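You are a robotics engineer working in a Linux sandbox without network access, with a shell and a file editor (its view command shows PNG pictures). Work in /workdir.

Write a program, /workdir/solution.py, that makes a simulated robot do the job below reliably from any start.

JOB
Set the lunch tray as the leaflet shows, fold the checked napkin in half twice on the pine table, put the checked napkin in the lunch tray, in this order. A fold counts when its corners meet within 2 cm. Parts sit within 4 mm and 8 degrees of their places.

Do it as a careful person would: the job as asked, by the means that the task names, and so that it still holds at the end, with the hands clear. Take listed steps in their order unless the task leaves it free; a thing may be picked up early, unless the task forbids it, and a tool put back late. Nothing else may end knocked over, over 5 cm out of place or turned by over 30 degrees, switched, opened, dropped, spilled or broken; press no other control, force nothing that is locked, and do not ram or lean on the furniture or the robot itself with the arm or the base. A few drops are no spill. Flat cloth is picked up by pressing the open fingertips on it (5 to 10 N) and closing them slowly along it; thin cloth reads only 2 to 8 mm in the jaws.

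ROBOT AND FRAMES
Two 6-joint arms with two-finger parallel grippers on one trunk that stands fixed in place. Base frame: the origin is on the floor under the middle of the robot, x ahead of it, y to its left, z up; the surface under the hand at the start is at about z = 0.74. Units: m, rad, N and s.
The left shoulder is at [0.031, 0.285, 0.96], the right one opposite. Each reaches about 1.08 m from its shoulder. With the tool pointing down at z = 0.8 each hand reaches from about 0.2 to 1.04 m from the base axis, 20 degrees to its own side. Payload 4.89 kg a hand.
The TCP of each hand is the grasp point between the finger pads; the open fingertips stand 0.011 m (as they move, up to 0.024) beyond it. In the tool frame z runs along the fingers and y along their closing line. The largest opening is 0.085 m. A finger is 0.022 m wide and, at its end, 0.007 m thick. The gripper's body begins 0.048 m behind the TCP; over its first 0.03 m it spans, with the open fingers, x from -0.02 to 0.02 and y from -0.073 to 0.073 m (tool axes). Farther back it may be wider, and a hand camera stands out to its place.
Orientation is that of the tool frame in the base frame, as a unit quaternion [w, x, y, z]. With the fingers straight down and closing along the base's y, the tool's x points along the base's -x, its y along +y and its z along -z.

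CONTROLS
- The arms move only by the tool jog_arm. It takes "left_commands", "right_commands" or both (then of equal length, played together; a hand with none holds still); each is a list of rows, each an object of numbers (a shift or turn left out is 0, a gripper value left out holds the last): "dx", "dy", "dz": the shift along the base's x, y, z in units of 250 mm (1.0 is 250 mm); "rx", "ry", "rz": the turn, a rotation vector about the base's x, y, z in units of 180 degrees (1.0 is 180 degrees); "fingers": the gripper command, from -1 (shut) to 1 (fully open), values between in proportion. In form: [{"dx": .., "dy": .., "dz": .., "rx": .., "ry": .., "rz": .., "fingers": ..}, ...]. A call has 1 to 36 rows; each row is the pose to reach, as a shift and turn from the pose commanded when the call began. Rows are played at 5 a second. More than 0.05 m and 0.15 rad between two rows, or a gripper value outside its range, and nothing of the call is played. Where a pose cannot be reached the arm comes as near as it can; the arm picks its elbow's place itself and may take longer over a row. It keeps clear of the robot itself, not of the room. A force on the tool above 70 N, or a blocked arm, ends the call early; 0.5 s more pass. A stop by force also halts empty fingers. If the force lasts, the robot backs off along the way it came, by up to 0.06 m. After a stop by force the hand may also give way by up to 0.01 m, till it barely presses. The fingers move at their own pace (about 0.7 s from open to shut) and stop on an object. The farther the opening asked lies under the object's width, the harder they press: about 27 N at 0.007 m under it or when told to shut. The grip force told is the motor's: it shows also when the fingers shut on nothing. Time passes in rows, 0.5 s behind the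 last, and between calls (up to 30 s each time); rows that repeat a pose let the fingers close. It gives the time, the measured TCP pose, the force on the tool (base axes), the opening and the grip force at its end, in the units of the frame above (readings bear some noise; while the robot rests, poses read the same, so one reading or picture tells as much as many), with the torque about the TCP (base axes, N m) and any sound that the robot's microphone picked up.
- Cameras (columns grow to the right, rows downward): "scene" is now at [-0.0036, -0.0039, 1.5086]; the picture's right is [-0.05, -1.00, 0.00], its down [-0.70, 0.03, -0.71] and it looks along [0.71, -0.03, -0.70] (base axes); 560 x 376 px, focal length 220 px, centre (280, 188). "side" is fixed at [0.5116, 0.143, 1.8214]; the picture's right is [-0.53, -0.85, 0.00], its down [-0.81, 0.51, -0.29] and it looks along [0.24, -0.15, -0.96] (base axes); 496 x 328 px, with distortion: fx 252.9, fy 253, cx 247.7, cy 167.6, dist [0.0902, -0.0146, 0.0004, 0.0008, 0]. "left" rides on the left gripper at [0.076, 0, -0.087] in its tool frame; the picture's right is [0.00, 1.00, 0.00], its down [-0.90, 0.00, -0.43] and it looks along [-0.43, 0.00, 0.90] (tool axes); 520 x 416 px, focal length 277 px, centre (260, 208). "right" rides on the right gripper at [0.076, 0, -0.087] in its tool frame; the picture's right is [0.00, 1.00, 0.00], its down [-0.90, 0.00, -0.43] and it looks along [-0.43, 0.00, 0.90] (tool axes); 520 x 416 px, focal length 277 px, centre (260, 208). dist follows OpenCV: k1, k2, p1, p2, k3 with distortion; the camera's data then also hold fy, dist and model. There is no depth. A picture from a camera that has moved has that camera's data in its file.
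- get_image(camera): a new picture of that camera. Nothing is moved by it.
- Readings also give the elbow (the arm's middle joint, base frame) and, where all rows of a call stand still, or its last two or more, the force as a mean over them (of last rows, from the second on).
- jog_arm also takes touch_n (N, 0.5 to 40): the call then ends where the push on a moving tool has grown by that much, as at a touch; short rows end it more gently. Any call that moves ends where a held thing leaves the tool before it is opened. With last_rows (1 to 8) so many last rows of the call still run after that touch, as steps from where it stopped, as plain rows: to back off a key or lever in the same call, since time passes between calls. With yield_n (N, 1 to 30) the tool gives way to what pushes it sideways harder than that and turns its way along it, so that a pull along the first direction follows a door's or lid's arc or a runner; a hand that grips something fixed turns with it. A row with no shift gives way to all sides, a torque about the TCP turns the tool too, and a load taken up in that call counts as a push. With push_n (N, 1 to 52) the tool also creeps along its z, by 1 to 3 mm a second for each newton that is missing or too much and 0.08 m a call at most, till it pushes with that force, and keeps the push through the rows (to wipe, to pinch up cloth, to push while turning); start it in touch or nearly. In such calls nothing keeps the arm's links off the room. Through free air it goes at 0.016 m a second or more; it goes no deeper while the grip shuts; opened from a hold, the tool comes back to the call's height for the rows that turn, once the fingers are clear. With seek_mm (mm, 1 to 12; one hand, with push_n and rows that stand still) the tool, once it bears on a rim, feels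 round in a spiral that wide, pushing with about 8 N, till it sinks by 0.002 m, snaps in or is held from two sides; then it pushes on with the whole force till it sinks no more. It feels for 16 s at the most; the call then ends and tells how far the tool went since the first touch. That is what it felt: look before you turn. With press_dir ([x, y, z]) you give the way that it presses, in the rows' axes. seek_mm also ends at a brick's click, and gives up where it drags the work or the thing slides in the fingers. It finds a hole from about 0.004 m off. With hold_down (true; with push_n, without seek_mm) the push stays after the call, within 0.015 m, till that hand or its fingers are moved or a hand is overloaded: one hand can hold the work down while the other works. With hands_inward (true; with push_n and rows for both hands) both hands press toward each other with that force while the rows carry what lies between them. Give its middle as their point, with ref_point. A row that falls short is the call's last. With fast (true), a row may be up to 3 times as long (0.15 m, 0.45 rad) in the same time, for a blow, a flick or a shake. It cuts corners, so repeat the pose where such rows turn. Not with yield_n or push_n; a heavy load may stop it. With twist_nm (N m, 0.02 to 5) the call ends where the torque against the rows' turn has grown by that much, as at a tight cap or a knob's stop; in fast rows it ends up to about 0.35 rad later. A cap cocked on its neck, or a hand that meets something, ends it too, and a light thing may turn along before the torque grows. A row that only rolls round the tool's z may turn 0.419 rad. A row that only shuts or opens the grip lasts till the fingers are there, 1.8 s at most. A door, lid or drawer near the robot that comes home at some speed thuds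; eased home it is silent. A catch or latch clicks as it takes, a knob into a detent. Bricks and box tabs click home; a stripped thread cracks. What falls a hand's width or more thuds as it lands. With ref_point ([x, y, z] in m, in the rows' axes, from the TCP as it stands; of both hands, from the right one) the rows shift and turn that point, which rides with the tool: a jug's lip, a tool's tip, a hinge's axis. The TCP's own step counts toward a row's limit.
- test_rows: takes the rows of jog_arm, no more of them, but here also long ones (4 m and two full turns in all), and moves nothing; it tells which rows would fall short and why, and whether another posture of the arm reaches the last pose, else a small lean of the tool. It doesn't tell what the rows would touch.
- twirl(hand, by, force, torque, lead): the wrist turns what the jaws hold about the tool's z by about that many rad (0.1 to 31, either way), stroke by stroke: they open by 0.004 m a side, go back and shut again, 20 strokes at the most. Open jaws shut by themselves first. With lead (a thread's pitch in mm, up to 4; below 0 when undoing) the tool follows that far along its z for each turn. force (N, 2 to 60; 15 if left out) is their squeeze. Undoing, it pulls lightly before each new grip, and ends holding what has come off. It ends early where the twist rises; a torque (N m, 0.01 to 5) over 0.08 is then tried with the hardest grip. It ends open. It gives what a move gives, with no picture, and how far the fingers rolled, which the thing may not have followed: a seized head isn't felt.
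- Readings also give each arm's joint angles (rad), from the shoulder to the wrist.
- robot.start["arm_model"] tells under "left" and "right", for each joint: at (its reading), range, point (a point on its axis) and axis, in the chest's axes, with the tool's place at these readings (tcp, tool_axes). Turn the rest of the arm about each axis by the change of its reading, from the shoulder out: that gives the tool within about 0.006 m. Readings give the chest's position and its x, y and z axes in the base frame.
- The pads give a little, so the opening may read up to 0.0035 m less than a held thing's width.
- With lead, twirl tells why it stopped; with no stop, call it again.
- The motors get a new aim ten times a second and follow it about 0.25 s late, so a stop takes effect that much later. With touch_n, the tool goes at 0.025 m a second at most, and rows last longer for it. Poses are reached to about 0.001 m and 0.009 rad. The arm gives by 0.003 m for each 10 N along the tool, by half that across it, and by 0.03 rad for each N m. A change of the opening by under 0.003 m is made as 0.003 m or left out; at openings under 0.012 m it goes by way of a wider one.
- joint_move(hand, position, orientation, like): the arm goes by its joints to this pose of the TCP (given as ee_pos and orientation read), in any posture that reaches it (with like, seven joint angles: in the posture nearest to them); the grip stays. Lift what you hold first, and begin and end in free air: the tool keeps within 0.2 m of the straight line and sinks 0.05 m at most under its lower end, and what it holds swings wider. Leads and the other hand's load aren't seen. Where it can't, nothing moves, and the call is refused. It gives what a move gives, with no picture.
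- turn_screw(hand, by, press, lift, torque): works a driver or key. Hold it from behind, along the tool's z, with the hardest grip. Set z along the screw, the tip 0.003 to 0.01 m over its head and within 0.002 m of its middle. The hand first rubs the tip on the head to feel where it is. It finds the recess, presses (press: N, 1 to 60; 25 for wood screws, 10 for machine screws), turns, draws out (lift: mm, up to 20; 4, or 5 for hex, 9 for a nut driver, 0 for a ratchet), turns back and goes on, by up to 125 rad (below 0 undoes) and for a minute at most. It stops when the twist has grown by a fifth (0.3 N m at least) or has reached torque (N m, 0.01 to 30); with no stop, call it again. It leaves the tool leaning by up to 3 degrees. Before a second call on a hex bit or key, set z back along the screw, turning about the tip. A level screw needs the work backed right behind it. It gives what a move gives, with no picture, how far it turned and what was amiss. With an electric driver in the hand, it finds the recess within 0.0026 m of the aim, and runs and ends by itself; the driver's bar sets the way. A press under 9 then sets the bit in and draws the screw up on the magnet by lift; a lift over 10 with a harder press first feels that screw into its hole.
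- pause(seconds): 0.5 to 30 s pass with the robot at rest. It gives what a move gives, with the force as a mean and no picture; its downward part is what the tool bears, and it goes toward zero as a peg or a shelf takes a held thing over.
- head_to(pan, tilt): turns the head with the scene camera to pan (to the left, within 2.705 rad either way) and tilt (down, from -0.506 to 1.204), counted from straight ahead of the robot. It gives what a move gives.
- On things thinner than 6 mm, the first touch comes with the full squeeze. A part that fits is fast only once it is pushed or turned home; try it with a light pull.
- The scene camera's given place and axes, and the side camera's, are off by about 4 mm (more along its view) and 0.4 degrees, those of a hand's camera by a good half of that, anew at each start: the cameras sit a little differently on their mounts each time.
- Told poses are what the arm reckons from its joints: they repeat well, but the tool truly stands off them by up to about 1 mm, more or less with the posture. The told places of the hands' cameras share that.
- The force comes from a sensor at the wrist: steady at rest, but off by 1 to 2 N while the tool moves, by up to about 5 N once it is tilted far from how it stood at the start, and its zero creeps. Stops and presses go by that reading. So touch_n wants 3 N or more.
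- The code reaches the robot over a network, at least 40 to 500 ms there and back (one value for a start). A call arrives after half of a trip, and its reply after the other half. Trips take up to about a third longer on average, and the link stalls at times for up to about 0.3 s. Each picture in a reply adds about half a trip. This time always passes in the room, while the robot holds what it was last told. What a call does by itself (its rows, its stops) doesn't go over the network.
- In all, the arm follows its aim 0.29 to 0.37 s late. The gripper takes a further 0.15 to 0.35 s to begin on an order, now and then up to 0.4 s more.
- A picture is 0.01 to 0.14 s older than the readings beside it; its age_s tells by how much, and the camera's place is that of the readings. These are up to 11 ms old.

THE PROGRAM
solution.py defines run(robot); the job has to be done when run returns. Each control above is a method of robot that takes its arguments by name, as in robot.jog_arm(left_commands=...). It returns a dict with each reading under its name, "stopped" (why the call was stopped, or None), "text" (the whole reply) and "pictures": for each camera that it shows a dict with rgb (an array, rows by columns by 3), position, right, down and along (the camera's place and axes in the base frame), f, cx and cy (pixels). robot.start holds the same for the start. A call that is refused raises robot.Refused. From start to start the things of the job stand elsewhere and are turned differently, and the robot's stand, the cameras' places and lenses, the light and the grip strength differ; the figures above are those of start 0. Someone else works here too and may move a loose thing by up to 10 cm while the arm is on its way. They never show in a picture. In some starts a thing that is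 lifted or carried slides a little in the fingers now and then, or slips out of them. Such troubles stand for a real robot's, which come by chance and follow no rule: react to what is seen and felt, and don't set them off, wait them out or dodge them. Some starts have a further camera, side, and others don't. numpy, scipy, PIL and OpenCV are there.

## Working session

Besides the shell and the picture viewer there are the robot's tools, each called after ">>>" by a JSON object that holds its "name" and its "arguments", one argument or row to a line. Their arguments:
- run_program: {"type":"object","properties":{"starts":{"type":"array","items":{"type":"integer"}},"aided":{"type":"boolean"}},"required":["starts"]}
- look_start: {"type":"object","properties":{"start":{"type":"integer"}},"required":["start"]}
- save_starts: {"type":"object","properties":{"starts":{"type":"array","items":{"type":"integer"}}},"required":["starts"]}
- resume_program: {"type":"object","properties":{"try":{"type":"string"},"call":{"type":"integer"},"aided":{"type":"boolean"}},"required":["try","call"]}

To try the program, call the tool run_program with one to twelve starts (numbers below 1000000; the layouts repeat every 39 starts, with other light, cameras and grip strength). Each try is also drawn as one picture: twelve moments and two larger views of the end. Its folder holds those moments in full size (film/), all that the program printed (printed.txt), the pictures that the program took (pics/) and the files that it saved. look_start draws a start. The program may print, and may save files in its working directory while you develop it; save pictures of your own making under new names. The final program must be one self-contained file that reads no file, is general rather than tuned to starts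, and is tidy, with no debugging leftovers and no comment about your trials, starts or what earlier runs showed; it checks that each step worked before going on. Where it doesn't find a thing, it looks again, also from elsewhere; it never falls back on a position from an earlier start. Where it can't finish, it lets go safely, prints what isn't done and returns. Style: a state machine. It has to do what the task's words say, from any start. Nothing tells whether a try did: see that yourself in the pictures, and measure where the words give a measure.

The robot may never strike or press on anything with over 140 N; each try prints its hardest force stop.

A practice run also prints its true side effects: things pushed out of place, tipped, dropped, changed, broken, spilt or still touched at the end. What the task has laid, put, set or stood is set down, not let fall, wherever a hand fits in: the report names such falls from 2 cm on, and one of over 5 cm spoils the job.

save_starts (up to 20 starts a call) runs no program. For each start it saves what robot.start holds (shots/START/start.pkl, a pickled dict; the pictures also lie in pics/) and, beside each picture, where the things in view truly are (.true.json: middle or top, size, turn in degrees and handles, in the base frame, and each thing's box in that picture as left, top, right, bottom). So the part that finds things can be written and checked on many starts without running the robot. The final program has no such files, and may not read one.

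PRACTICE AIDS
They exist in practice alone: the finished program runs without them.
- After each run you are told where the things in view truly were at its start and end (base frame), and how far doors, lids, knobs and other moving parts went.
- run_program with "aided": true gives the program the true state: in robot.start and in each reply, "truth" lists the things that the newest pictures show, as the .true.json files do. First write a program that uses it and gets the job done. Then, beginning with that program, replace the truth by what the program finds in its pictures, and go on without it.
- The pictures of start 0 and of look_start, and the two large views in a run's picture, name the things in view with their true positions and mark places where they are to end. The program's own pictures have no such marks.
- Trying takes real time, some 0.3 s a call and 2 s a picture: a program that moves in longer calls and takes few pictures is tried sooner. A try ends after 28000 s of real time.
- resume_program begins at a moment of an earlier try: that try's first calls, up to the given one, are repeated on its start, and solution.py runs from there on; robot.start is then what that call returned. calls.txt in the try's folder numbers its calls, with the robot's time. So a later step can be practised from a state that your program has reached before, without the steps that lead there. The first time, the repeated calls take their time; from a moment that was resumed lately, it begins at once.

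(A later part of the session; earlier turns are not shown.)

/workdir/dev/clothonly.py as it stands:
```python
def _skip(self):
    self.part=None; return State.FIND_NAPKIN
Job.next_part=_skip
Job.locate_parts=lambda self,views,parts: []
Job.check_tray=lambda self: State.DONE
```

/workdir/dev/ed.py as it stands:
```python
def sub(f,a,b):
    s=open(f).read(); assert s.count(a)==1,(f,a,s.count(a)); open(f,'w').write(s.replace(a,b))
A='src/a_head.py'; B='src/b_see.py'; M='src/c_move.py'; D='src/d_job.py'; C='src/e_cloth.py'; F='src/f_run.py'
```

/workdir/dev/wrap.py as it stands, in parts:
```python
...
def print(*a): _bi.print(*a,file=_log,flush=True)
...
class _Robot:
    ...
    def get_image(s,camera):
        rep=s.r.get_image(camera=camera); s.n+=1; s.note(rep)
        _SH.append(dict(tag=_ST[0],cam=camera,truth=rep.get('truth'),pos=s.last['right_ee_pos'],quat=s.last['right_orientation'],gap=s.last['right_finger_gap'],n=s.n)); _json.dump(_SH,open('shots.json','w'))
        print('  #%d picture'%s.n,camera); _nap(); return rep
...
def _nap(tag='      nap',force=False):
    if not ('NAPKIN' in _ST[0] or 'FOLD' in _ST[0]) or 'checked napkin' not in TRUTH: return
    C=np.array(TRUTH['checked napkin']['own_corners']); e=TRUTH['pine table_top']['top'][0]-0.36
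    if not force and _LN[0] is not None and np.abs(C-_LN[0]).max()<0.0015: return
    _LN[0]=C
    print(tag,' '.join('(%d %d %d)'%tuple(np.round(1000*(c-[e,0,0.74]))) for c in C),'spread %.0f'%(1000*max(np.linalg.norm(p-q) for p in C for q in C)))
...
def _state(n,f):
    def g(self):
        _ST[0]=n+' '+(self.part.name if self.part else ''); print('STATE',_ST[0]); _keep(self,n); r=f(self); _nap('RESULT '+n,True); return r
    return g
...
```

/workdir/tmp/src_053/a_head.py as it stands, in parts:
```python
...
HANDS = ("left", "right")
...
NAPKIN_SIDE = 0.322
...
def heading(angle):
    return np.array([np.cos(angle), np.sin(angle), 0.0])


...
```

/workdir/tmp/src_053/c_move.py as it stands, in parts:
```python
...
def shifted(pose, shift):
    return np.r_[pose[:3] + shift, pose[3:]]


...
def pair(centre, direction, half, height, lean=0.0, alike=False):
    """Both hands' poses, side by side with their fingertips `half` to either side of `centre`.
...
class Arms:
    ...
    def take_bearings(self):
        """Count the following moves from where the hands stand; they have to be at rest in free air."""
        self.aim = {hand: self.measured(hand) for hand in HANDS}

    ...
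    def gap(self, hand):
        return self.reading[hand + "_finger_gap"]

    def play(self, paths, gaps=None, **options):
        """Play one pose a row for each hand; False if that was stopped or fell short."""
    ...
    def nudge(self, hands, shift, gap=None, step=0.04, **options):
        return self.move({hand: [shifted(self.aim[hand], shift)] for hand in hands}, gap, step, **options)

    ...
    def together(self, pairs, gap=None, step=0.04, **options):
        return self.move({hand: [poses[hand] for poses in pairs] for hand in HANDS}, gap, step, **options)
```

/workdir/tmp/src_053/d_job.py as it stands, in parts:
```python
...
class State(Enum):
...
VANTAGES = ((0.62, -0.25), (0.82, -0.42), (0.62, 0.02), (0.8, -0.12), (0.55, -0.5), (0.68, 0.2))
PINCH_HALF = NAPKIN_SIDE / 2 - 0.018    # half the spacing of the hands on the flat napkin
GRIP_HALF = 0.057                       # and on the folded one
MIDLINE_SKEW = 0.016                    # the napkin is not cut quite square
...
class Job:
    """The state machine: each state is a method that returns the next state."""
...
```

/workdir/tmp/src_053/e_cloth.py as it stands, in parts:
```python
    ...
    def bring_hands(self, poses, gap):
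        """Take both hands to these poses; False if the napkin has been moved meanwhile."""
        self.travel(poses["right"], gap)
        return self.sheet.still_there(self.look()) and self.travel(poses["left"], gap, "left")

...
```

```bash
cd /workdir && ls runs/055_start3011 runs/055_start3011/pics runs/056_start3011/pics; cat runs/055_start3011/log.txt | cut -c1-220; cat runs/056_start3011/log.txt | cut -c1-220; cat dev/hem.py; cat dev/mont.py; cat dev/ids.py | head -c 400; cat mk.sh
```

```text
runs/055_start3011:
calls.txt
film
film.png
kept.pkl
log.txt
pics
printed.txt
shots.json
solution.py

runs/055_start3011/pics:
149_right.json
149_right.png
150_scene.json
150_scene.png
153_right.json
153_right.png
154_scene.json
154_scene.png
156_right.json
156_right.png
157_scene.json
157_scene.png
159_right.json
159_right.png
160_scene.json
160_scene.png
162_right.json
162_right.png
163_scene.json
163_scene.png
165_right.json
165_right.png
166_scene.json
166_scene.png

runs/056_start3011/pics:
148_right.json
148_right.png
150_right.json
150_right.png
153_right.json
153_right.png
155_right.json
155_right.png
157_right.json
157_right.png
159_right.json
159_right.png
161_right.json
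161_right.png
163_right.json
163_right.png
TUNE {}
STATE SURVEY 
STATE FIRST_FOLD 
GAPS 0.0019 0.0019
      nap (33 436 1) (40 112 1) (328 113 1) (321 436 1) spread 437
  #112 picture right
  #113 picture scene
  #114 t283 l36 [0.8926, 0.3356, 0.95] F[-1.9, -0.5, -0.7] g0.0019 r36 [0.6032, 0.3313, 0.9494] F[1.6, -0.1, 0.6] g0.0019  
      nap (330 340 39) (8 356 46) (-5 345 56) (316 329 39) spread 335
  #115 t285 l1 [0.8924, 0.3356, 0.95] F[-1.8, -0.5, -0.9] g0.0019 r1 [0.6032, 0.3314, 0.9497] F[1.5, -0.2, 0.6] g0.0019  
      nap (330 338 38) (8 357 46) (-5 346 56) (316 328 39) spread 336
  #116 picture right
  #117 picture scene
  #118 t292 l25 [0.8758, 0.1198, 0.7702] F[-1.7, -1.4, -1.3] g0.0019 r25 [0.5902, 0.1198, 0.7704] F[1.2, 0.5, 1.7] g0.0019  
      nap (314 271 1) (-9 268 1) (-25 248 -1) (298 268 1) spread 340
  #119 picture right
  #120 picture scene
  #121 t295 l3 [0.8758, 0.1198, 0.7702] F[-0.9, -1.4, -1.2] g0.0247 r3 [0.5892, 0.1199, 0.7706] F[0.8, 0.5, 1.2] g0.0247  
      nap (314 271 1) (-9 268 1) (-24 248 -6) (298 268 1) spread 339
  #122 picture right
  #123 picture scene
  #124 t298 l5 [0.8758, 0.12, 0.8004] F[-0.6, -1.2, -0.8] g0.0247 r5 [0.5897, 0.1198, 0.8007] F[0.4, 0.1, 0.9] g0.0247  
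  #125 picture right
  #126 picture scene
  #127 t301 l4 [0.8761, 0.1196, 0.9001] F[-0.8, -1.7, -1.5] g0.0247 r4 [0.5896, 0.1201, 0.9005] F[0.3, -0.5, 1.1] g0.0247  
  #128 picture right
  #129 picture scene
RESULT FIRST_FOLD (314 271 1) (-9 268 1) (-24 248 -7) (298 268 1) spread 339
END
TUNE {}
STATE SURVEY 
STATE FIRST_FOLD 
HANDS {'left': array([ 0.7588,  0.4198,  0.7696,  4.7294, -0.0057, -0.0028]), 'right': array([ 0.7653,  0.1335,  0.7698,  4.7322,  0.0056, -0.0029])}
      nap (16 434 1) (22 111 1) (346 113 1) (338 436 1) spread 460
  #112 picture right
  #113 t278 l12 [0.7592, 0.4199, 0.7653] F[-0.1, -1.1, 7.2] g0.0019 r12 [0.7657, 0.1344, 0.7654] F[-0.5, -0.8, 7.5] g0.0019 {'push_n': 7, 'press_dir': [0, 0, -1]} 
      nap (33 436 1) (40 113 1) (329 113 1) (321 436 1) spread 438
  #114 picture right
  #115 t280 l2 [0.7582, 0.42, 0.7735] F[-0.5, -0.8, -0.8] g0.0019 r2 [0.7648, 0.134, 0.7734] F[0.1, 0.5, 0.7] g0.0019  
      nap (31 436 1) (37 113 1) (329 113 1) (319 437 1) spread 439
  #116 picture right
  #117 t282 l2 [0.7588, 0.4201, 0.7885] F[-0.2, -1.2, -0.8] g0.0019 r2 [0.7649, 0.134, 0.7887] F[0.6, 0.1, 0.1] g0.0019  
      nap (35 437 1) (41 113 1) (325 113 1) (315 437 1) spread 435
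  #118 picture right
  #119 t284 l3 [0.7587, 0.4201, 0.8132] F[-0.4, -0.7, -0.8] g0.0019 r3 [0.7651, 0.1342, 0.8135] F[0.7, 0.2, 0.5] g0.0019  
      nap (50 437 1) (55 114 1) (312 113 1) (302 437 1) spread 417
  #120 picture right
  #121 t287 l4 [0.7587, 0.42, 0.8538] F[-0.8, -1.1, -1.2] g0.0019 r4 [0.7652, 0.1343, 0.8537] F[0.5, 0.3, -0.2] g0.0019  
      nap (83 437 1) (90 114 1) (280 113 1) (269 436 1) spread 379
  #122 picture right
  #123 t289 l5 [0.7582, 0.4199, 0.9033] F[-0.9, -1.1, -1.0] g0.0019 r5 [0.7652, 0.1343, 0.9033] F[0.7, 0.4, 0.3] g0.0019  
      nap (142 436 1) (145 118 1) (221 111 1) (212 434 1) spread 334
  #124 picture right
  #125 t292 l5 [0.7585, 0.4196, 0.953] F[-0.8, -1.7, -1.0] g0.0019 r5 [0.7638, 0.1331, 0.9469] F[0.9, 0.4, 0.4] g0.0019  
      nap (169 442 42) (174 119 34) (186 113 35) (183 435 44) spread 330
   SHORT ('left', array([-0.0007, -0.0003, -0.0043, -0.    ,  0.0028, -0.0029])) ('right', array([-0.0019, -0.0013, -0.0105, -0.    , -0.0028,  0.0029])) ['right hand out of reach, approached as far as the arm can: row 4
  #126 picture right
      nap (173 442 42) (178 119 34) (188 113 35) (186 435 45) spread 329
RESULT FIRST_FOLD (173 442 42) (178 119 34) (188 113 35) (186 435 45) spread 329
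END
import glob,sys
from PIL import Image
rows=[sorted(f for f in glob.glob('runs/%s_*/pics/*right.png'%r) if '/000' not in f)[-8:] for r in sys.argv[1:]]
W=Image.new('RGB',(4*450,2*len(rows)*380))
for j,R in enumerate(rows):
  for k,r in enumerate(R): W.paste(Image.open(r).convert('RGB').crop((170,150,350,302)).resize((450,380),Image.BICUBIC),(k%4*450,(2*j+k//4)*380))
W.save('tmp/m.png')
import sys
from PIL import Image
def mont(files,out,cols=3,scale=1.0,crop=None):
    ims=[Image.open(f).convert('RGB') for f in files]
    if crop: ims=[i.crop(crop) for i in ims]
    w=int(max(i.size[0] for i in ims)*scale); h=int(max(i.size[1] for i in ims)*scale)
    W=Image.new('RGB',(w*min(cols,len(ims)),h*((len(ims)+cols-1)//cols)))
    for k,i in enumerate(ims):
        W.paste(i.resize((int(i.size[0]*scale),int(i.size[1]*scale)),Image.BICUBIC),((k%cols)*w,(k//cols)*h))
    W.save(out)
if __name__=='__main__':
    mont(sys.argv[4:],sys.argv[1],int(sys.argv[2]),float(sys.argv[3]))
IDS={(0.6318, 0.1608, 1.0149): 0, (0.6042, 0.248, 1.0512): 1, (0.6224, 0.2472, 1.0882): 2, (0.5561, 0.2114, 1.0092): 3, (0.5623, 0.3537, 0.9954): 4, (0.5461, 0.1269, 1.0615): 5, (0.6382, 0.0688, 0.9837): 6, (0.6961, 0.3056, 1.017): 7, (0.5317, 0.1765, 1.0679): 8, (0.5776, 0.1806, 1.0479): 9, (0.5993, 0.0932, 1.0007): 10, (0.5506, 0.1045, 0.9965): 11, (0.5038, 0.2461, 1.0888): 12, (0.6465, 0.3668, cd /workdir; cat src/*.py "$@" > solution.py; python3 -c "import ast;ast.parse(open('solution.py').read())"; date
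```

```bash
cd /workdir && python3 dev/t_pin.py 04{0,1,2,3,4,5,6,7,9} 050 051 052 2>&1 | cut -c1-170 | tail -70
```

```text
041_0 dur 8.6 L x0.1 in17.9 R x-3.3 in20.4 hang z [41 40 39 40] res [12  2] [11  6] ['20', '39']
041_1 dur 9.3 L x-0.1 in17.7 R x-2.9 in19.8 hang z [43 36 38 44] res [10  5] [7 3] ['22', '25']
041_12 dur 10.2 L x-0.1 in18.5 R x-2.7 in19.4 hang z [41 41 37 41] res [11  5] [10  4] ['19', '19']
041_16 dur 10.7 L x-0.3 in18.5 R x-2.0 in19.2 hang z [43 41 37 41] res [11  2] [11  4] ['20', '16']
041_17 dur 8.3 L x0.0 in17.1 R x-0.9 in20.7 hang z [40 37 38 41] res [11  7] [9 3] ['19', '29']
041_26 dur 8.9 L x-0.0 in16.4 R x-2.3 in21.3 hang z [39 37 39 41] res [12  7] [9 3] ['24', '29']
042_26 dur 7.5 L x0.2 in16.0 R x-6.8 in22.1 hang z [40 55 46 42] res [8 5] [ 5 -6] ['19', '16']
042_30 dur 14.1 L x1.4 in17.8 R x-5.2 in19.9 hang z [40 35 35 42] res [11  6] [10  2] ['20', '59']
042_8 dur 9.6 L x1.1 in17.0 R x-4.9 in20.1 hang z [40 39 36 41] res [8 8] [7 2] ['19', '30']
042_9 dur 5.0 L x-0.4 in18.6 R x-6.8 in18.6 hang z [42 53 43 41] res [5 3] [ 6 -8] ['20', '15']
043_2016 dur 10.9 L x0.6 in16.2 R x-0.6 in22.3 hang z [39 43 36 39] res [12  6] [8 1] ['20', '16']
043_2017 dur 10.1 L x0.1 in16.8 R x-1.8 in21.1 hang z [40 43 35 41] res [12  6] [8 4] ['20', '16']
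043_2018 dur 8.3 L x-0.3 in15.6 R x-2.1 in21.9 hang z [40 42 36 41] res [9 6] [8 2] ['27', '21']
043_2019 dur 8.9 L x0.4 in16.8 R x-1.1 in22.2 hang z [40 39 39 42] res [12  7] [9 2] ['20', '20']
043_2021 dur 6.6 L x-0.7 in18.1 R x-3.6 in20.4 hang z [40 37 39 42] res [10  4] [9 4] ['19', '19']
043_2022 dur 9.7 L x2.1 in17.5 R x-1.5 in20.4 hang z [39 39 41 41] res [11  4] [10  8] ['20', '16']
043_2023 dur 10.2 L x0.5 in17.0 R x-1.1 in20.7 hang z [39 39 40 41] res [9 6] [8 3] ['19', '15']
043_2024 dur 4.3 L x2.3 in14.5 R x0.4 in21.9 hang z [40 35 36 42] res [10  7] [7 2] ['19', '19']
043_2025 dur 9.3 L x1.7 in17.7 R x-1.5 in19.4 hang z [40 36 37 42] res [10  5] [9 3] ['20', '40']
043_2026 dur 9.6 L x-1.9 in16.5 R x-2.5 in21.8 hang z [38 37 38 41] res [11  8] [9 4] ['23', '21']
043_2027 dur 10.1 L x-0.4 in17.2 R x-1.9 in20.0 hang z [43 37 39 43] res [11  3] [9 6] ['21', '35']
Traceback (most recent call last):
  File "/workdir/dev/t_pin.py", line 15, in <module>
    res=naps(next(l for l in L[p:] if l.startswith('RESULT')))
             ~~~~^^^^^^^^^^^^^^^^^^^^^^^^^^^^^^^^^^^^^^^^^^^^
StopIteration
```

```bash
cd /workdir && cat > dev/exp26.py <<'EOF'
import os as _os
_rng=np.random.default_rng(int.from_bytes(_os.urandom(4),'little'))
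def first_fold(self):
    centre, yaw = self.sheet.centre, self.sheet.yaw + MIDLINE_SKEW
    down = pair(centre, yaw, PINCH_HALF, 0.006, alike=True)
    if not self.bring_hands({hand: shifted(pose, 0.095 * Z) for hand, pose in down.items()}, 0.035):
        return State.FIND_NAPKIN
    insets=list(_rng.permutation([0.006,0.010,0.014,0.018,0.022,0.026]*2))
    for inset in insets:
        C=np.array(TRUTH['checked napkin']['own_corners'])
        l,r=(C[0]+C[3])/2,(C[1]+C[2])/2
        if l[1]<r[1]: l,r=r,l
        if abs(l[1]-r[1])<0.2: l,r=sorted([(C[0]+C[1])/2,(C[2]+C[3])/2],key=lambda p:-p[1])
        yaw=np.arctan2(*(l-r)[1::-1])-np.pi/2
        off=_rng.uniform(-0.005,0.005)
        down=pair((l+r)/2+off*heading(yaw),yaw,np.linalg.norm((l-r)[:2])/2-inset,0.006,alike=True)
        self.arms.together([{h:shifted(p,0.02*Z) for h,p in down.items()},down],0.035,step=0.02)
        gaps = [0.035] * 4 + list(np.linspace(0.03, 0, 7)) + [0]
        self.arms.play({hand: [down[hand]] * len(gaps) for hand in HANDS}, gaps, push_n=7, press_dir=[0, 0, -1])
        self.robot.get_image(camera='right')
        print('PINCH in %.0f off %.1f gaps %.1f %.1f n %d'%(inset*1000,off*1000,1000*self.arms.gap('left'),1000*self.arms.gap('right'),len(_SH)))
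        gaps=[0.002]*2+list(np.linspace(0.005,0.04,8))
        self.arms.play({hand: [self.arms.aim[hand]] * len(gaps) for hand in HANDS}, gaps, push_n=4, press_dir=[0, 0, -1])
        self.arms.nudge(HANDS,0.03*Z,step=0.015); self.arms.take_bearings()
        self.robot.get_image(camera='right'); _nap(force=True)
    return State.DONE
Job.first_fold=_state("FIRST_FOLD",first_fold)
EOF
sh mk.sh dev/wrap.py dev/clothonly.py dev/exp26.py
```

```text
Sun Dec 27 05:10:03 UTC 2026
```

>>> {"name": "run_program", "arguments": {
  "starts": [3011,26,9,30],
  "aided": true
}}

```text
start 3011: the program ran to its end; ended at 287 s after 101 calls; force stops 0; side effects: none; picture: runs/057_start3011/film.png
truly, at the start (base frame, m): olive jar middle [0.846, -0.286, 0.766], turned 148.0 degrees; tiramisu jar middle [0.658, 0.0, 0.771], turned -97.0 degrees; small glass middle [0.692, -0.254, 0.777], turned 95.0 degrees; lemonade bottle middle [0.729, -0.342, 0.809], turned -99.0 degrees; salt cellar middle [0.943, -0.252, 0.768], turned -84.0 degrees; pepper pot middle [0.605, -0.19, 0.768], turned 132.0 degrees; checked napkin middle [0.782, 0.301, 0.74], its own corners [[0.617, 0.468, 0.741], [0.616, 0.145, 0.741], [0.939, 0.139, 0.741], [0.939, 0.462, 0.741]], 100% lying open; pine table top [0.942, 0.18, 0.74], turned -90.0 degrees; lunch tray top [0.813, -0.023, 0.746], turned -90.0 degrees; lunch tray middle [0.844, -0.045, 0.754], turned -90.0 degrees
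truly, at the end (base frame, m): olive jar middle [0.846, -0.286, 0.766], turned 148.0 degrees; tiramisu jar middle [0.658, 0.0, 0.771], turned -97.0 degrees; small glass middle [0.692, -0.254, 0.777], turned 95.0 degrees; lemonade bottle middle [0.729, -0.342, 0.809], turned -99.0 degrees; salt cellar middle [0.943, -0.252, 0.768], turned -84.0 degrees; pepper pot middle [0.605, -0.19, 0.768], turned 132.0 degrees; checked napkin middle [0.774, 0.277, 0.741], its own corners [[0.634, 0.459, 0.741], [0.599, 0.138, 0.741], [0.914, 0.105, 0.741], [0.936, 0.426, 0.741]], 100% lying open; pine table top [0.942, 0.18, 0.74], turned -90.0 degrees; lunch tray top [0.813, -0.023, 0.746], turned -90.0 degrees; lunch tray middle [0.844, -0.045, 0.754], turned -90.0 degrees; leaflet middle [1.142, 0.246, 0.873], turned -89.0 degrees

start 26: the program ran to its end; ended at 258 s after 90 calls; force stops 0; side effects: none; picture: runs/057_start26/film.png
truly, at the start (base frame, m): olive jar middle [0.638, -0.202, 0.766], turned 24.0 degrees; tiramisu jar middle [0.688, -0.379, 0.771], turned 71.0 degrees; small glass middle [0.737, -0.522, 0.777], turned 144.0 degrees; lemonade bottle middle [0.991, -0.396, 0.809], turned 11.0 degrees; salt cellar middle [0.668, -0.488, 0.768], turned -6.0 degrees; pepper pot middle [0.865, -0.37, 0.768], turned 49.0 degrees; checked napkin middle [0.815, 0.164, 0.74], its own corners [[0.669, 0.35, 0.741], [0.633, 0.029, 0.741], [0.953, -0.014, 0.741], [0.989, 0.307, 0.741]], 100% lying open; pine table top [0.942, 0.03, 0.74], turned -90.0 degrees; lunch tray top [0.813, -0.173, 0.746], turned -90.0 degrees; lunch tray middle [0.844, -0.195, 0.754], turned -90.0 degrees
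truly, at the end (base frame, m): olive jar middle [0.638, -0.202, 0.766], turned 24.0 degrees; tiramisu jar middle [0.688, -0.379, 0.771], turned 71.0 degrees; small glass middle [0.737, -0.522, 0.777], turned 144.0 degrees; lemonade bottle middle [0.991, -0.396, 0.809], turned 11.0 degrees; salt cellar middle [0.668, -0.488, 0.768], turned -6.0 degrees; pepper pot middle [0.865, -0.37, 0.768], turned 49.0 degrees; checked napkin middle [0.818, 0.168, 0.741], its own corners [[0.705, 0.363, 0.741], [0.629, 0.049, 0.741], [0.943, -0.015, 0.741], [0.984, 0.306, 0.741]], 98% lying open; pine table top [0.942, 0.03, 0.74], turned -90.0 degrees; lunch tray top [0.813, -0.173, 0.746], turned -90.0 degrees; lunch tray middle [0.844, -0.195, 0.754], turned -90.0 degrees; leaflet middle [1.166, -0.042, 0.873], turned -96.0 degrees

start 9: the program ran to its end; ended at 250 s after 90 calls; force stops 0; side effects: none; picture: runs/057_start9/film.png
truly, at the start (base frame, m): olive jar middle [0.665, -0.434, 0.766], turned 159.0 degrees; tiramisu jar middle [0.646, -0.243, 0.771], turned -2.0 degrees; small glass middle [0.723, -0.342, 0.777], turned 23.0 degrees; lemonade bottle middle [0.862, -0.354, 0.809], turned -94.0 degrees; salt cellar middle [0.936, -0.471, 0.768], turned -146.0 degrees; pepper pot middle [0.649, -0.147, 0.768], turned -162.0 degrees; checked napkin middle [0.773, 0.223, 0.74], its own corners [[0.61, 0.392, 0.741], [0.605, 0.07, 0.741], [0.928, 0.059, 0.741], [0.932, 0.382, 0.741]], 100% lying open; pine table top [0.942, 0.08, 0.74], turned -90.0 degrees; lunch tray top [0.813, -0.123, 0.746], turned -90.0 degrees; lunch tray middle [0.844, -0.145, 0.754], turned -90.0 degrees
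truly, at the end (base frame, m): olive jar middle [0.665, -0.434, 0.766], turned 159.0 degrees; tiramisu jar middle [0.646, -0.243, 0.771], turned -2.0 degrees; small glass middle [0.723, -0.342, 0.777], turned 23.0 degrees; lemonade bottle middle [0.862, -0.354, 0.809], turned -94.0 degrees; salt cellar middle [0.936, -0.471, 0.768], turned -146.0 degrees; pepper pot middle [0.649, -0.147, 0.768], turned -162.0 degrees; checked napkin middle [0.781, 0.227, 0.741], its own corners [[0.633, 0.403, 0.741], [0.613, 0.081, 0.741], [0.928, 0.061, 0.741], [0.936, 0.382, 0.741]], 99% lying open; pine table top [0.942, 0.08, 0.74], turned -90.0 degrees; lunch tray top [0.813, -0.123, 0.746], turned -90.0 degrees; lunch tray middle [0.844, -0.145, 0.754], turned -90.0 degrees; leaflet middle [1.133, 0.161, 0.873], turned -81.0 degrees

start 30: the program ran to its end; ended at 244 s after 90 calls; force stops 0; side effects: none; picture: runs/057_start30/film.png
truly, at the start (base frame, m): olive jar middle [0.607, -0.153, 0.766], turned -106.0 degrees; tiramisu jar middle [0.584, -0.238, 0.771], turned 163.0 degrees; small glass middle [0.678, -0.473, 0.777], turned -105.0 degrees; lemonade bottle middle [0.818, -0.486, 0.809], turned 110.0 degrees; salt cellar middle [0.626, -0.371, 0.768], turned 4.0 degrees; pepper pot middle [0.908, -0.375, 0.768], turned 63.0 degrees; checked napkin middle [0.769, 0.175, 0.74], its own corners [[0.546, 0.252, 0.741], [0.688, -0.038, 0.741], [0.981, 0.099, 0.741], [0.838, 0.389, 0.741]], 100% lying open; pine table top [0.892, 0.03, 0.74], turned -90.0 degrees; lunch tray top [0.763, -0.173, 0.746], turned -90.0 degrees; lunch tray middle [0.794, -0.195, 0.754], turned -90.0 degrees
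truly, at the end (base frame, m): olive jar middle [0.607, -0.153, 0.766], turned -106.0 degrees; tiramisu jar middle [0.584, -0.238, 0.771], turned 163.0 degrees; small glass middle [0.678, -0.473, 0.777], turned -105.0 degrees; lemonade bottle middle [0.818, -0.486, 0.809], turned 110.0 degrees; salt cellar middle [0.626, -0.371, 0.768], turned 4.0 degrees; pepper pot middle [0.908, -0.375, 0.768], turned 63.0 degrees; checked napkin middle [0.78, 0.183, 0.741], its own corners [[0.58, 0.298, 0.741], [0.671, -0.013, 0.741], [0.976, 0.079, 0.741], [0.872, 0.383, 0.741]], 99% lying open; pine table top [0.892, 0.03, 0.74], turned -90.0 degrees; lunch tray top [0.763, -0.173, 0.746], turned -90.0 degrees; lunch tray middle [0.794, -0.195, 0.754], turned -90.0 degrees; leaflet middle [1.115, -0.055, 0.873], turned -94.0 degrees
```

```bash
cd /workdir && cat > dev/pm.py <<'EOF'
import glob,sys,re
from PIL import Image,ImageDraw
S=[]
for d in sorted(sum((glob.glob('runs/%s_*'%r) for r in sys.argv[1:]),[])):
    P=sorted(f for f in glob.glob(d+'/pics/*right.png') if '/000' not in f)
    k=0
    for l in open(d+'/log.txt'):
        m=re.match(r'PINCH in (\S+) off (\S+) gaps (\S+) (\S+) n (\d+)',l)
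        if m: k+=1; S.append((int(m[1]),'%s#%d o%s g%s/%s'%(d.split('start')[1],k,m[2],m[3],m[4]),P[int(m[5])-1]))
I=sorted({s[0] for s in S}); n=max(sum(s[0]==i for s in S) for i in I)
w,h=210,190
W=Image.new('RGB',(n*w,len(I)*h)); D=ImageDraw.Draw(W)
for j,i in enumerate(I):
    for k,s in enumerate([s for s in S if s[0]==i]):
        W.paste(Image.open(s[2]).convert('RGB').crop((225,190,295,253)).resize((w,h),Image.BICUBIC),(k*w,j*h)); D.text((k*w+2,j*h+2),'in%d '%i+s[1],fill=(0,0,255))
W.save('tmp/m.png')
EOF
python3 dev/pm.py 057; grep -A0 -E "PINCH| nap" runs/057_start26/log.txt | cut -c1-120 | head -50
```

```text
      nap (87 350 1) (51 29 1) (371 -14 1) (407 307 1) spread 462
--
      nap (101 349 1) (65 27 1) (355 -10 1) (386 312 1) spread 440
--
PINCH in 18 off -4.9 gaps 1.9 4.5 n 8
--
      nap (86 352 1) (47 31 1) (363 -12 1) (398 308 1) spread 457
--
      nap (86 352 1) (47 31 1) (363 -12 1) (398 308 1) spread 457
--
      nap (102 351 1) (62 30 1) (349 -12 1) (387 309 1) spread 439
--
PINCH in 14 off 1.1 gaps 1.9 1.9 n 10
--
      nap (89 352 1) (49 32 1) (360 -12 1) (397 307 1) spread 454
--
      nap (89 352 1) (49 32 1) (361 -12 1) (398 307 1) spread 454
--
      nap (103 351 1) (63 30 1) (351 -11 1) (387 310 1) spread 439
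--
PINCH in 10 off 4.4 gaps 1.6 3.5 n 12
--
      nap (98 355 1) (51 35 1) (363 -12 1) (401 307 1) spread 453
--
      nap (98 355 1) (51 35 1) (363 -12 1) (401 307 1) spread 453
--
      nap (106 351 1) (66 30 1) (352 -12 1) (389 310 1) spread 439
--
PINCH in 22 off 2.5 gaps 3.5 1.6 n 14
--
      nap (104 355 1) (54 36 1) (368 -14 1) (407 305 1) spread 454
--
      nap (104 356 1) (54 36 1) (368 -14 1) (408 305 1) spread 455
--
      nap (115 353 1) (70 32 1) (355 -15 1) (398 306 1) spread 439
--
PINCH in 6 off 1.8 gaps 1.6 2.4 n 16
--
      nap (114 357 1) (56 40 1) (366 -16 1) (410 302 1) spread 450
--
      nap (114 357 1) (56 40 1) (366 -16 1) (411 302 1) spread 450
--
      nap (129 357 1) (66 40 1) (355 -13 1) (397 308 1) spread 434
--
PINCH in 26 off -3.1 gaps 1.9 1.6 n 18
--
      nap (109 359 1) (49 42 1) (363 -18 1) (413 300 1) spread 455
--
      nap (109 359 1) (49 42 1) (363 -18 1) (413 300 1) spread 455
--
```

View /workdir/tmp/m.png

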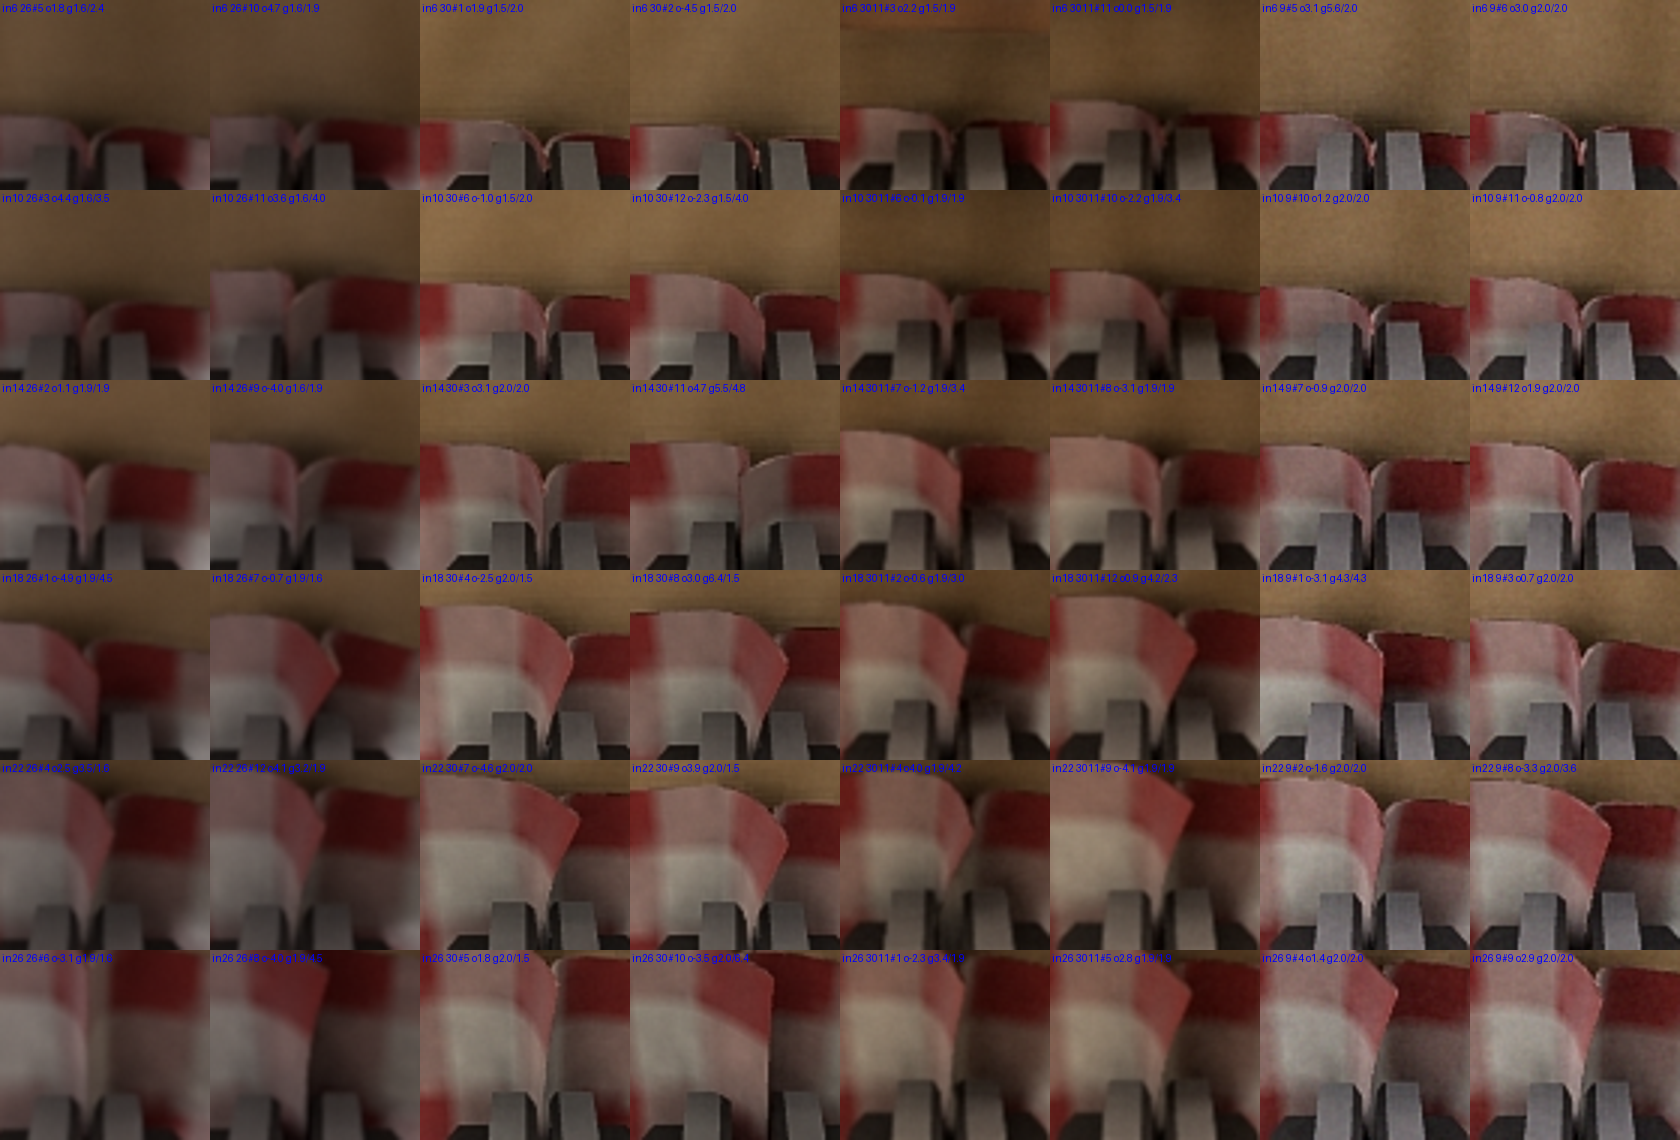

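```bash
cd /workdir && python3 - <<'EOF'
import sys; sys.path.insert(0,'dev')
from ed import *
sub(D,'PINCH_HALF = NAPKIN_SIDE / 2 - 0.018','PINCH_HALF = NAPKIN_SIDE / 2 - 0.011')
EOF
sh mk.sh dev/wrap.py dev/clothonly.py; cat dev/rel.py | head -50
```

```text
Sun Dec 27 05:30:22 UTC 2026
import sys,re,glob,json,numpy as np
def naps(l): return np.array([list(map(int,t.split())) for t in re.findall(r'\(([-\d ]+)\)',l)])
AB=dict(SURVEY='',NEXT_PART='',FIND_PART='F',PICK_PART='P',RAISE_PART='R',SEAT_PART='s',CHECK_PART='c',PUT_BACK='B',FIND_NAPKIN='n',DRAW_NAPKIN='D',FIRST_FOLD='1',SECOND_FOLD='2',CARRY_NAPKIN='C',CHECK_NAPKIN='k',CHECK_TRAY='T',TURN_NAPKIN='U')
for d in sorted(sum((glob.glob('runs/%s_*'%r) for r in sys.argv[1:]),[])):
    L=open(d+'/log.txt').read().split('\n'); s=''; seq=''; bad=''
    for i,l in enumerate(L):
        m=re.match(r'STATE (\w+) ?(\w*)',l)
        if m: seq+=' ' if m[1]=='NEXT_PART' else AB.get(m[1],'<'+m[1]+'>')
        m=re.match(r'RESULT (FIRST|SECOND|TURN|CARRY)',l)
        if m:
            C=naps(l)
            if m[1]=='FIRST': s+=' F n%d,%d 0-3(%d %d) 1-2(%d %d)'%(C[1,0],C[2,0],*(C[0]-C[3])[:2],*(C[1]-C[2])[:2])
            else: s+=' |%s x%d '%(m[1][0],C[0,0])+''.join('(%d %d)'%tuple((C[k]-C[0])[:2]) for k in (1,2,3))+' z%d =%s'%(C[:,2].max(),l.split()[-1])
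        if re.search(r' l11 .* r11 ',l) and seq[-1] in '2C' and float(re.findall(r'g(0\.\d+)',l)[0])<0.018 and 'l11' in l and abs(eval(re.findall(r'l11 (\[[^]]*\])',l)[0])[2]-0.762)<0.008: s+=' g%s'%'/'.join(str(int(x)) for x in re.findall(r'g0\.(\d+)',l))
        if re.search('Stopped:|CRASH|Error',l) or 'STOP' in l and 'touch_n' not in l: bad+='\n      !! '+re.sub(r'F?\[[^]]*\]','',l)[:170]
    print(d[5:].replace('start',''),L[0][5:] if L[0].startswith('TUNE') and len(L[0])>8 else '',seq+('\n    '+s if s else '')+bad)
```

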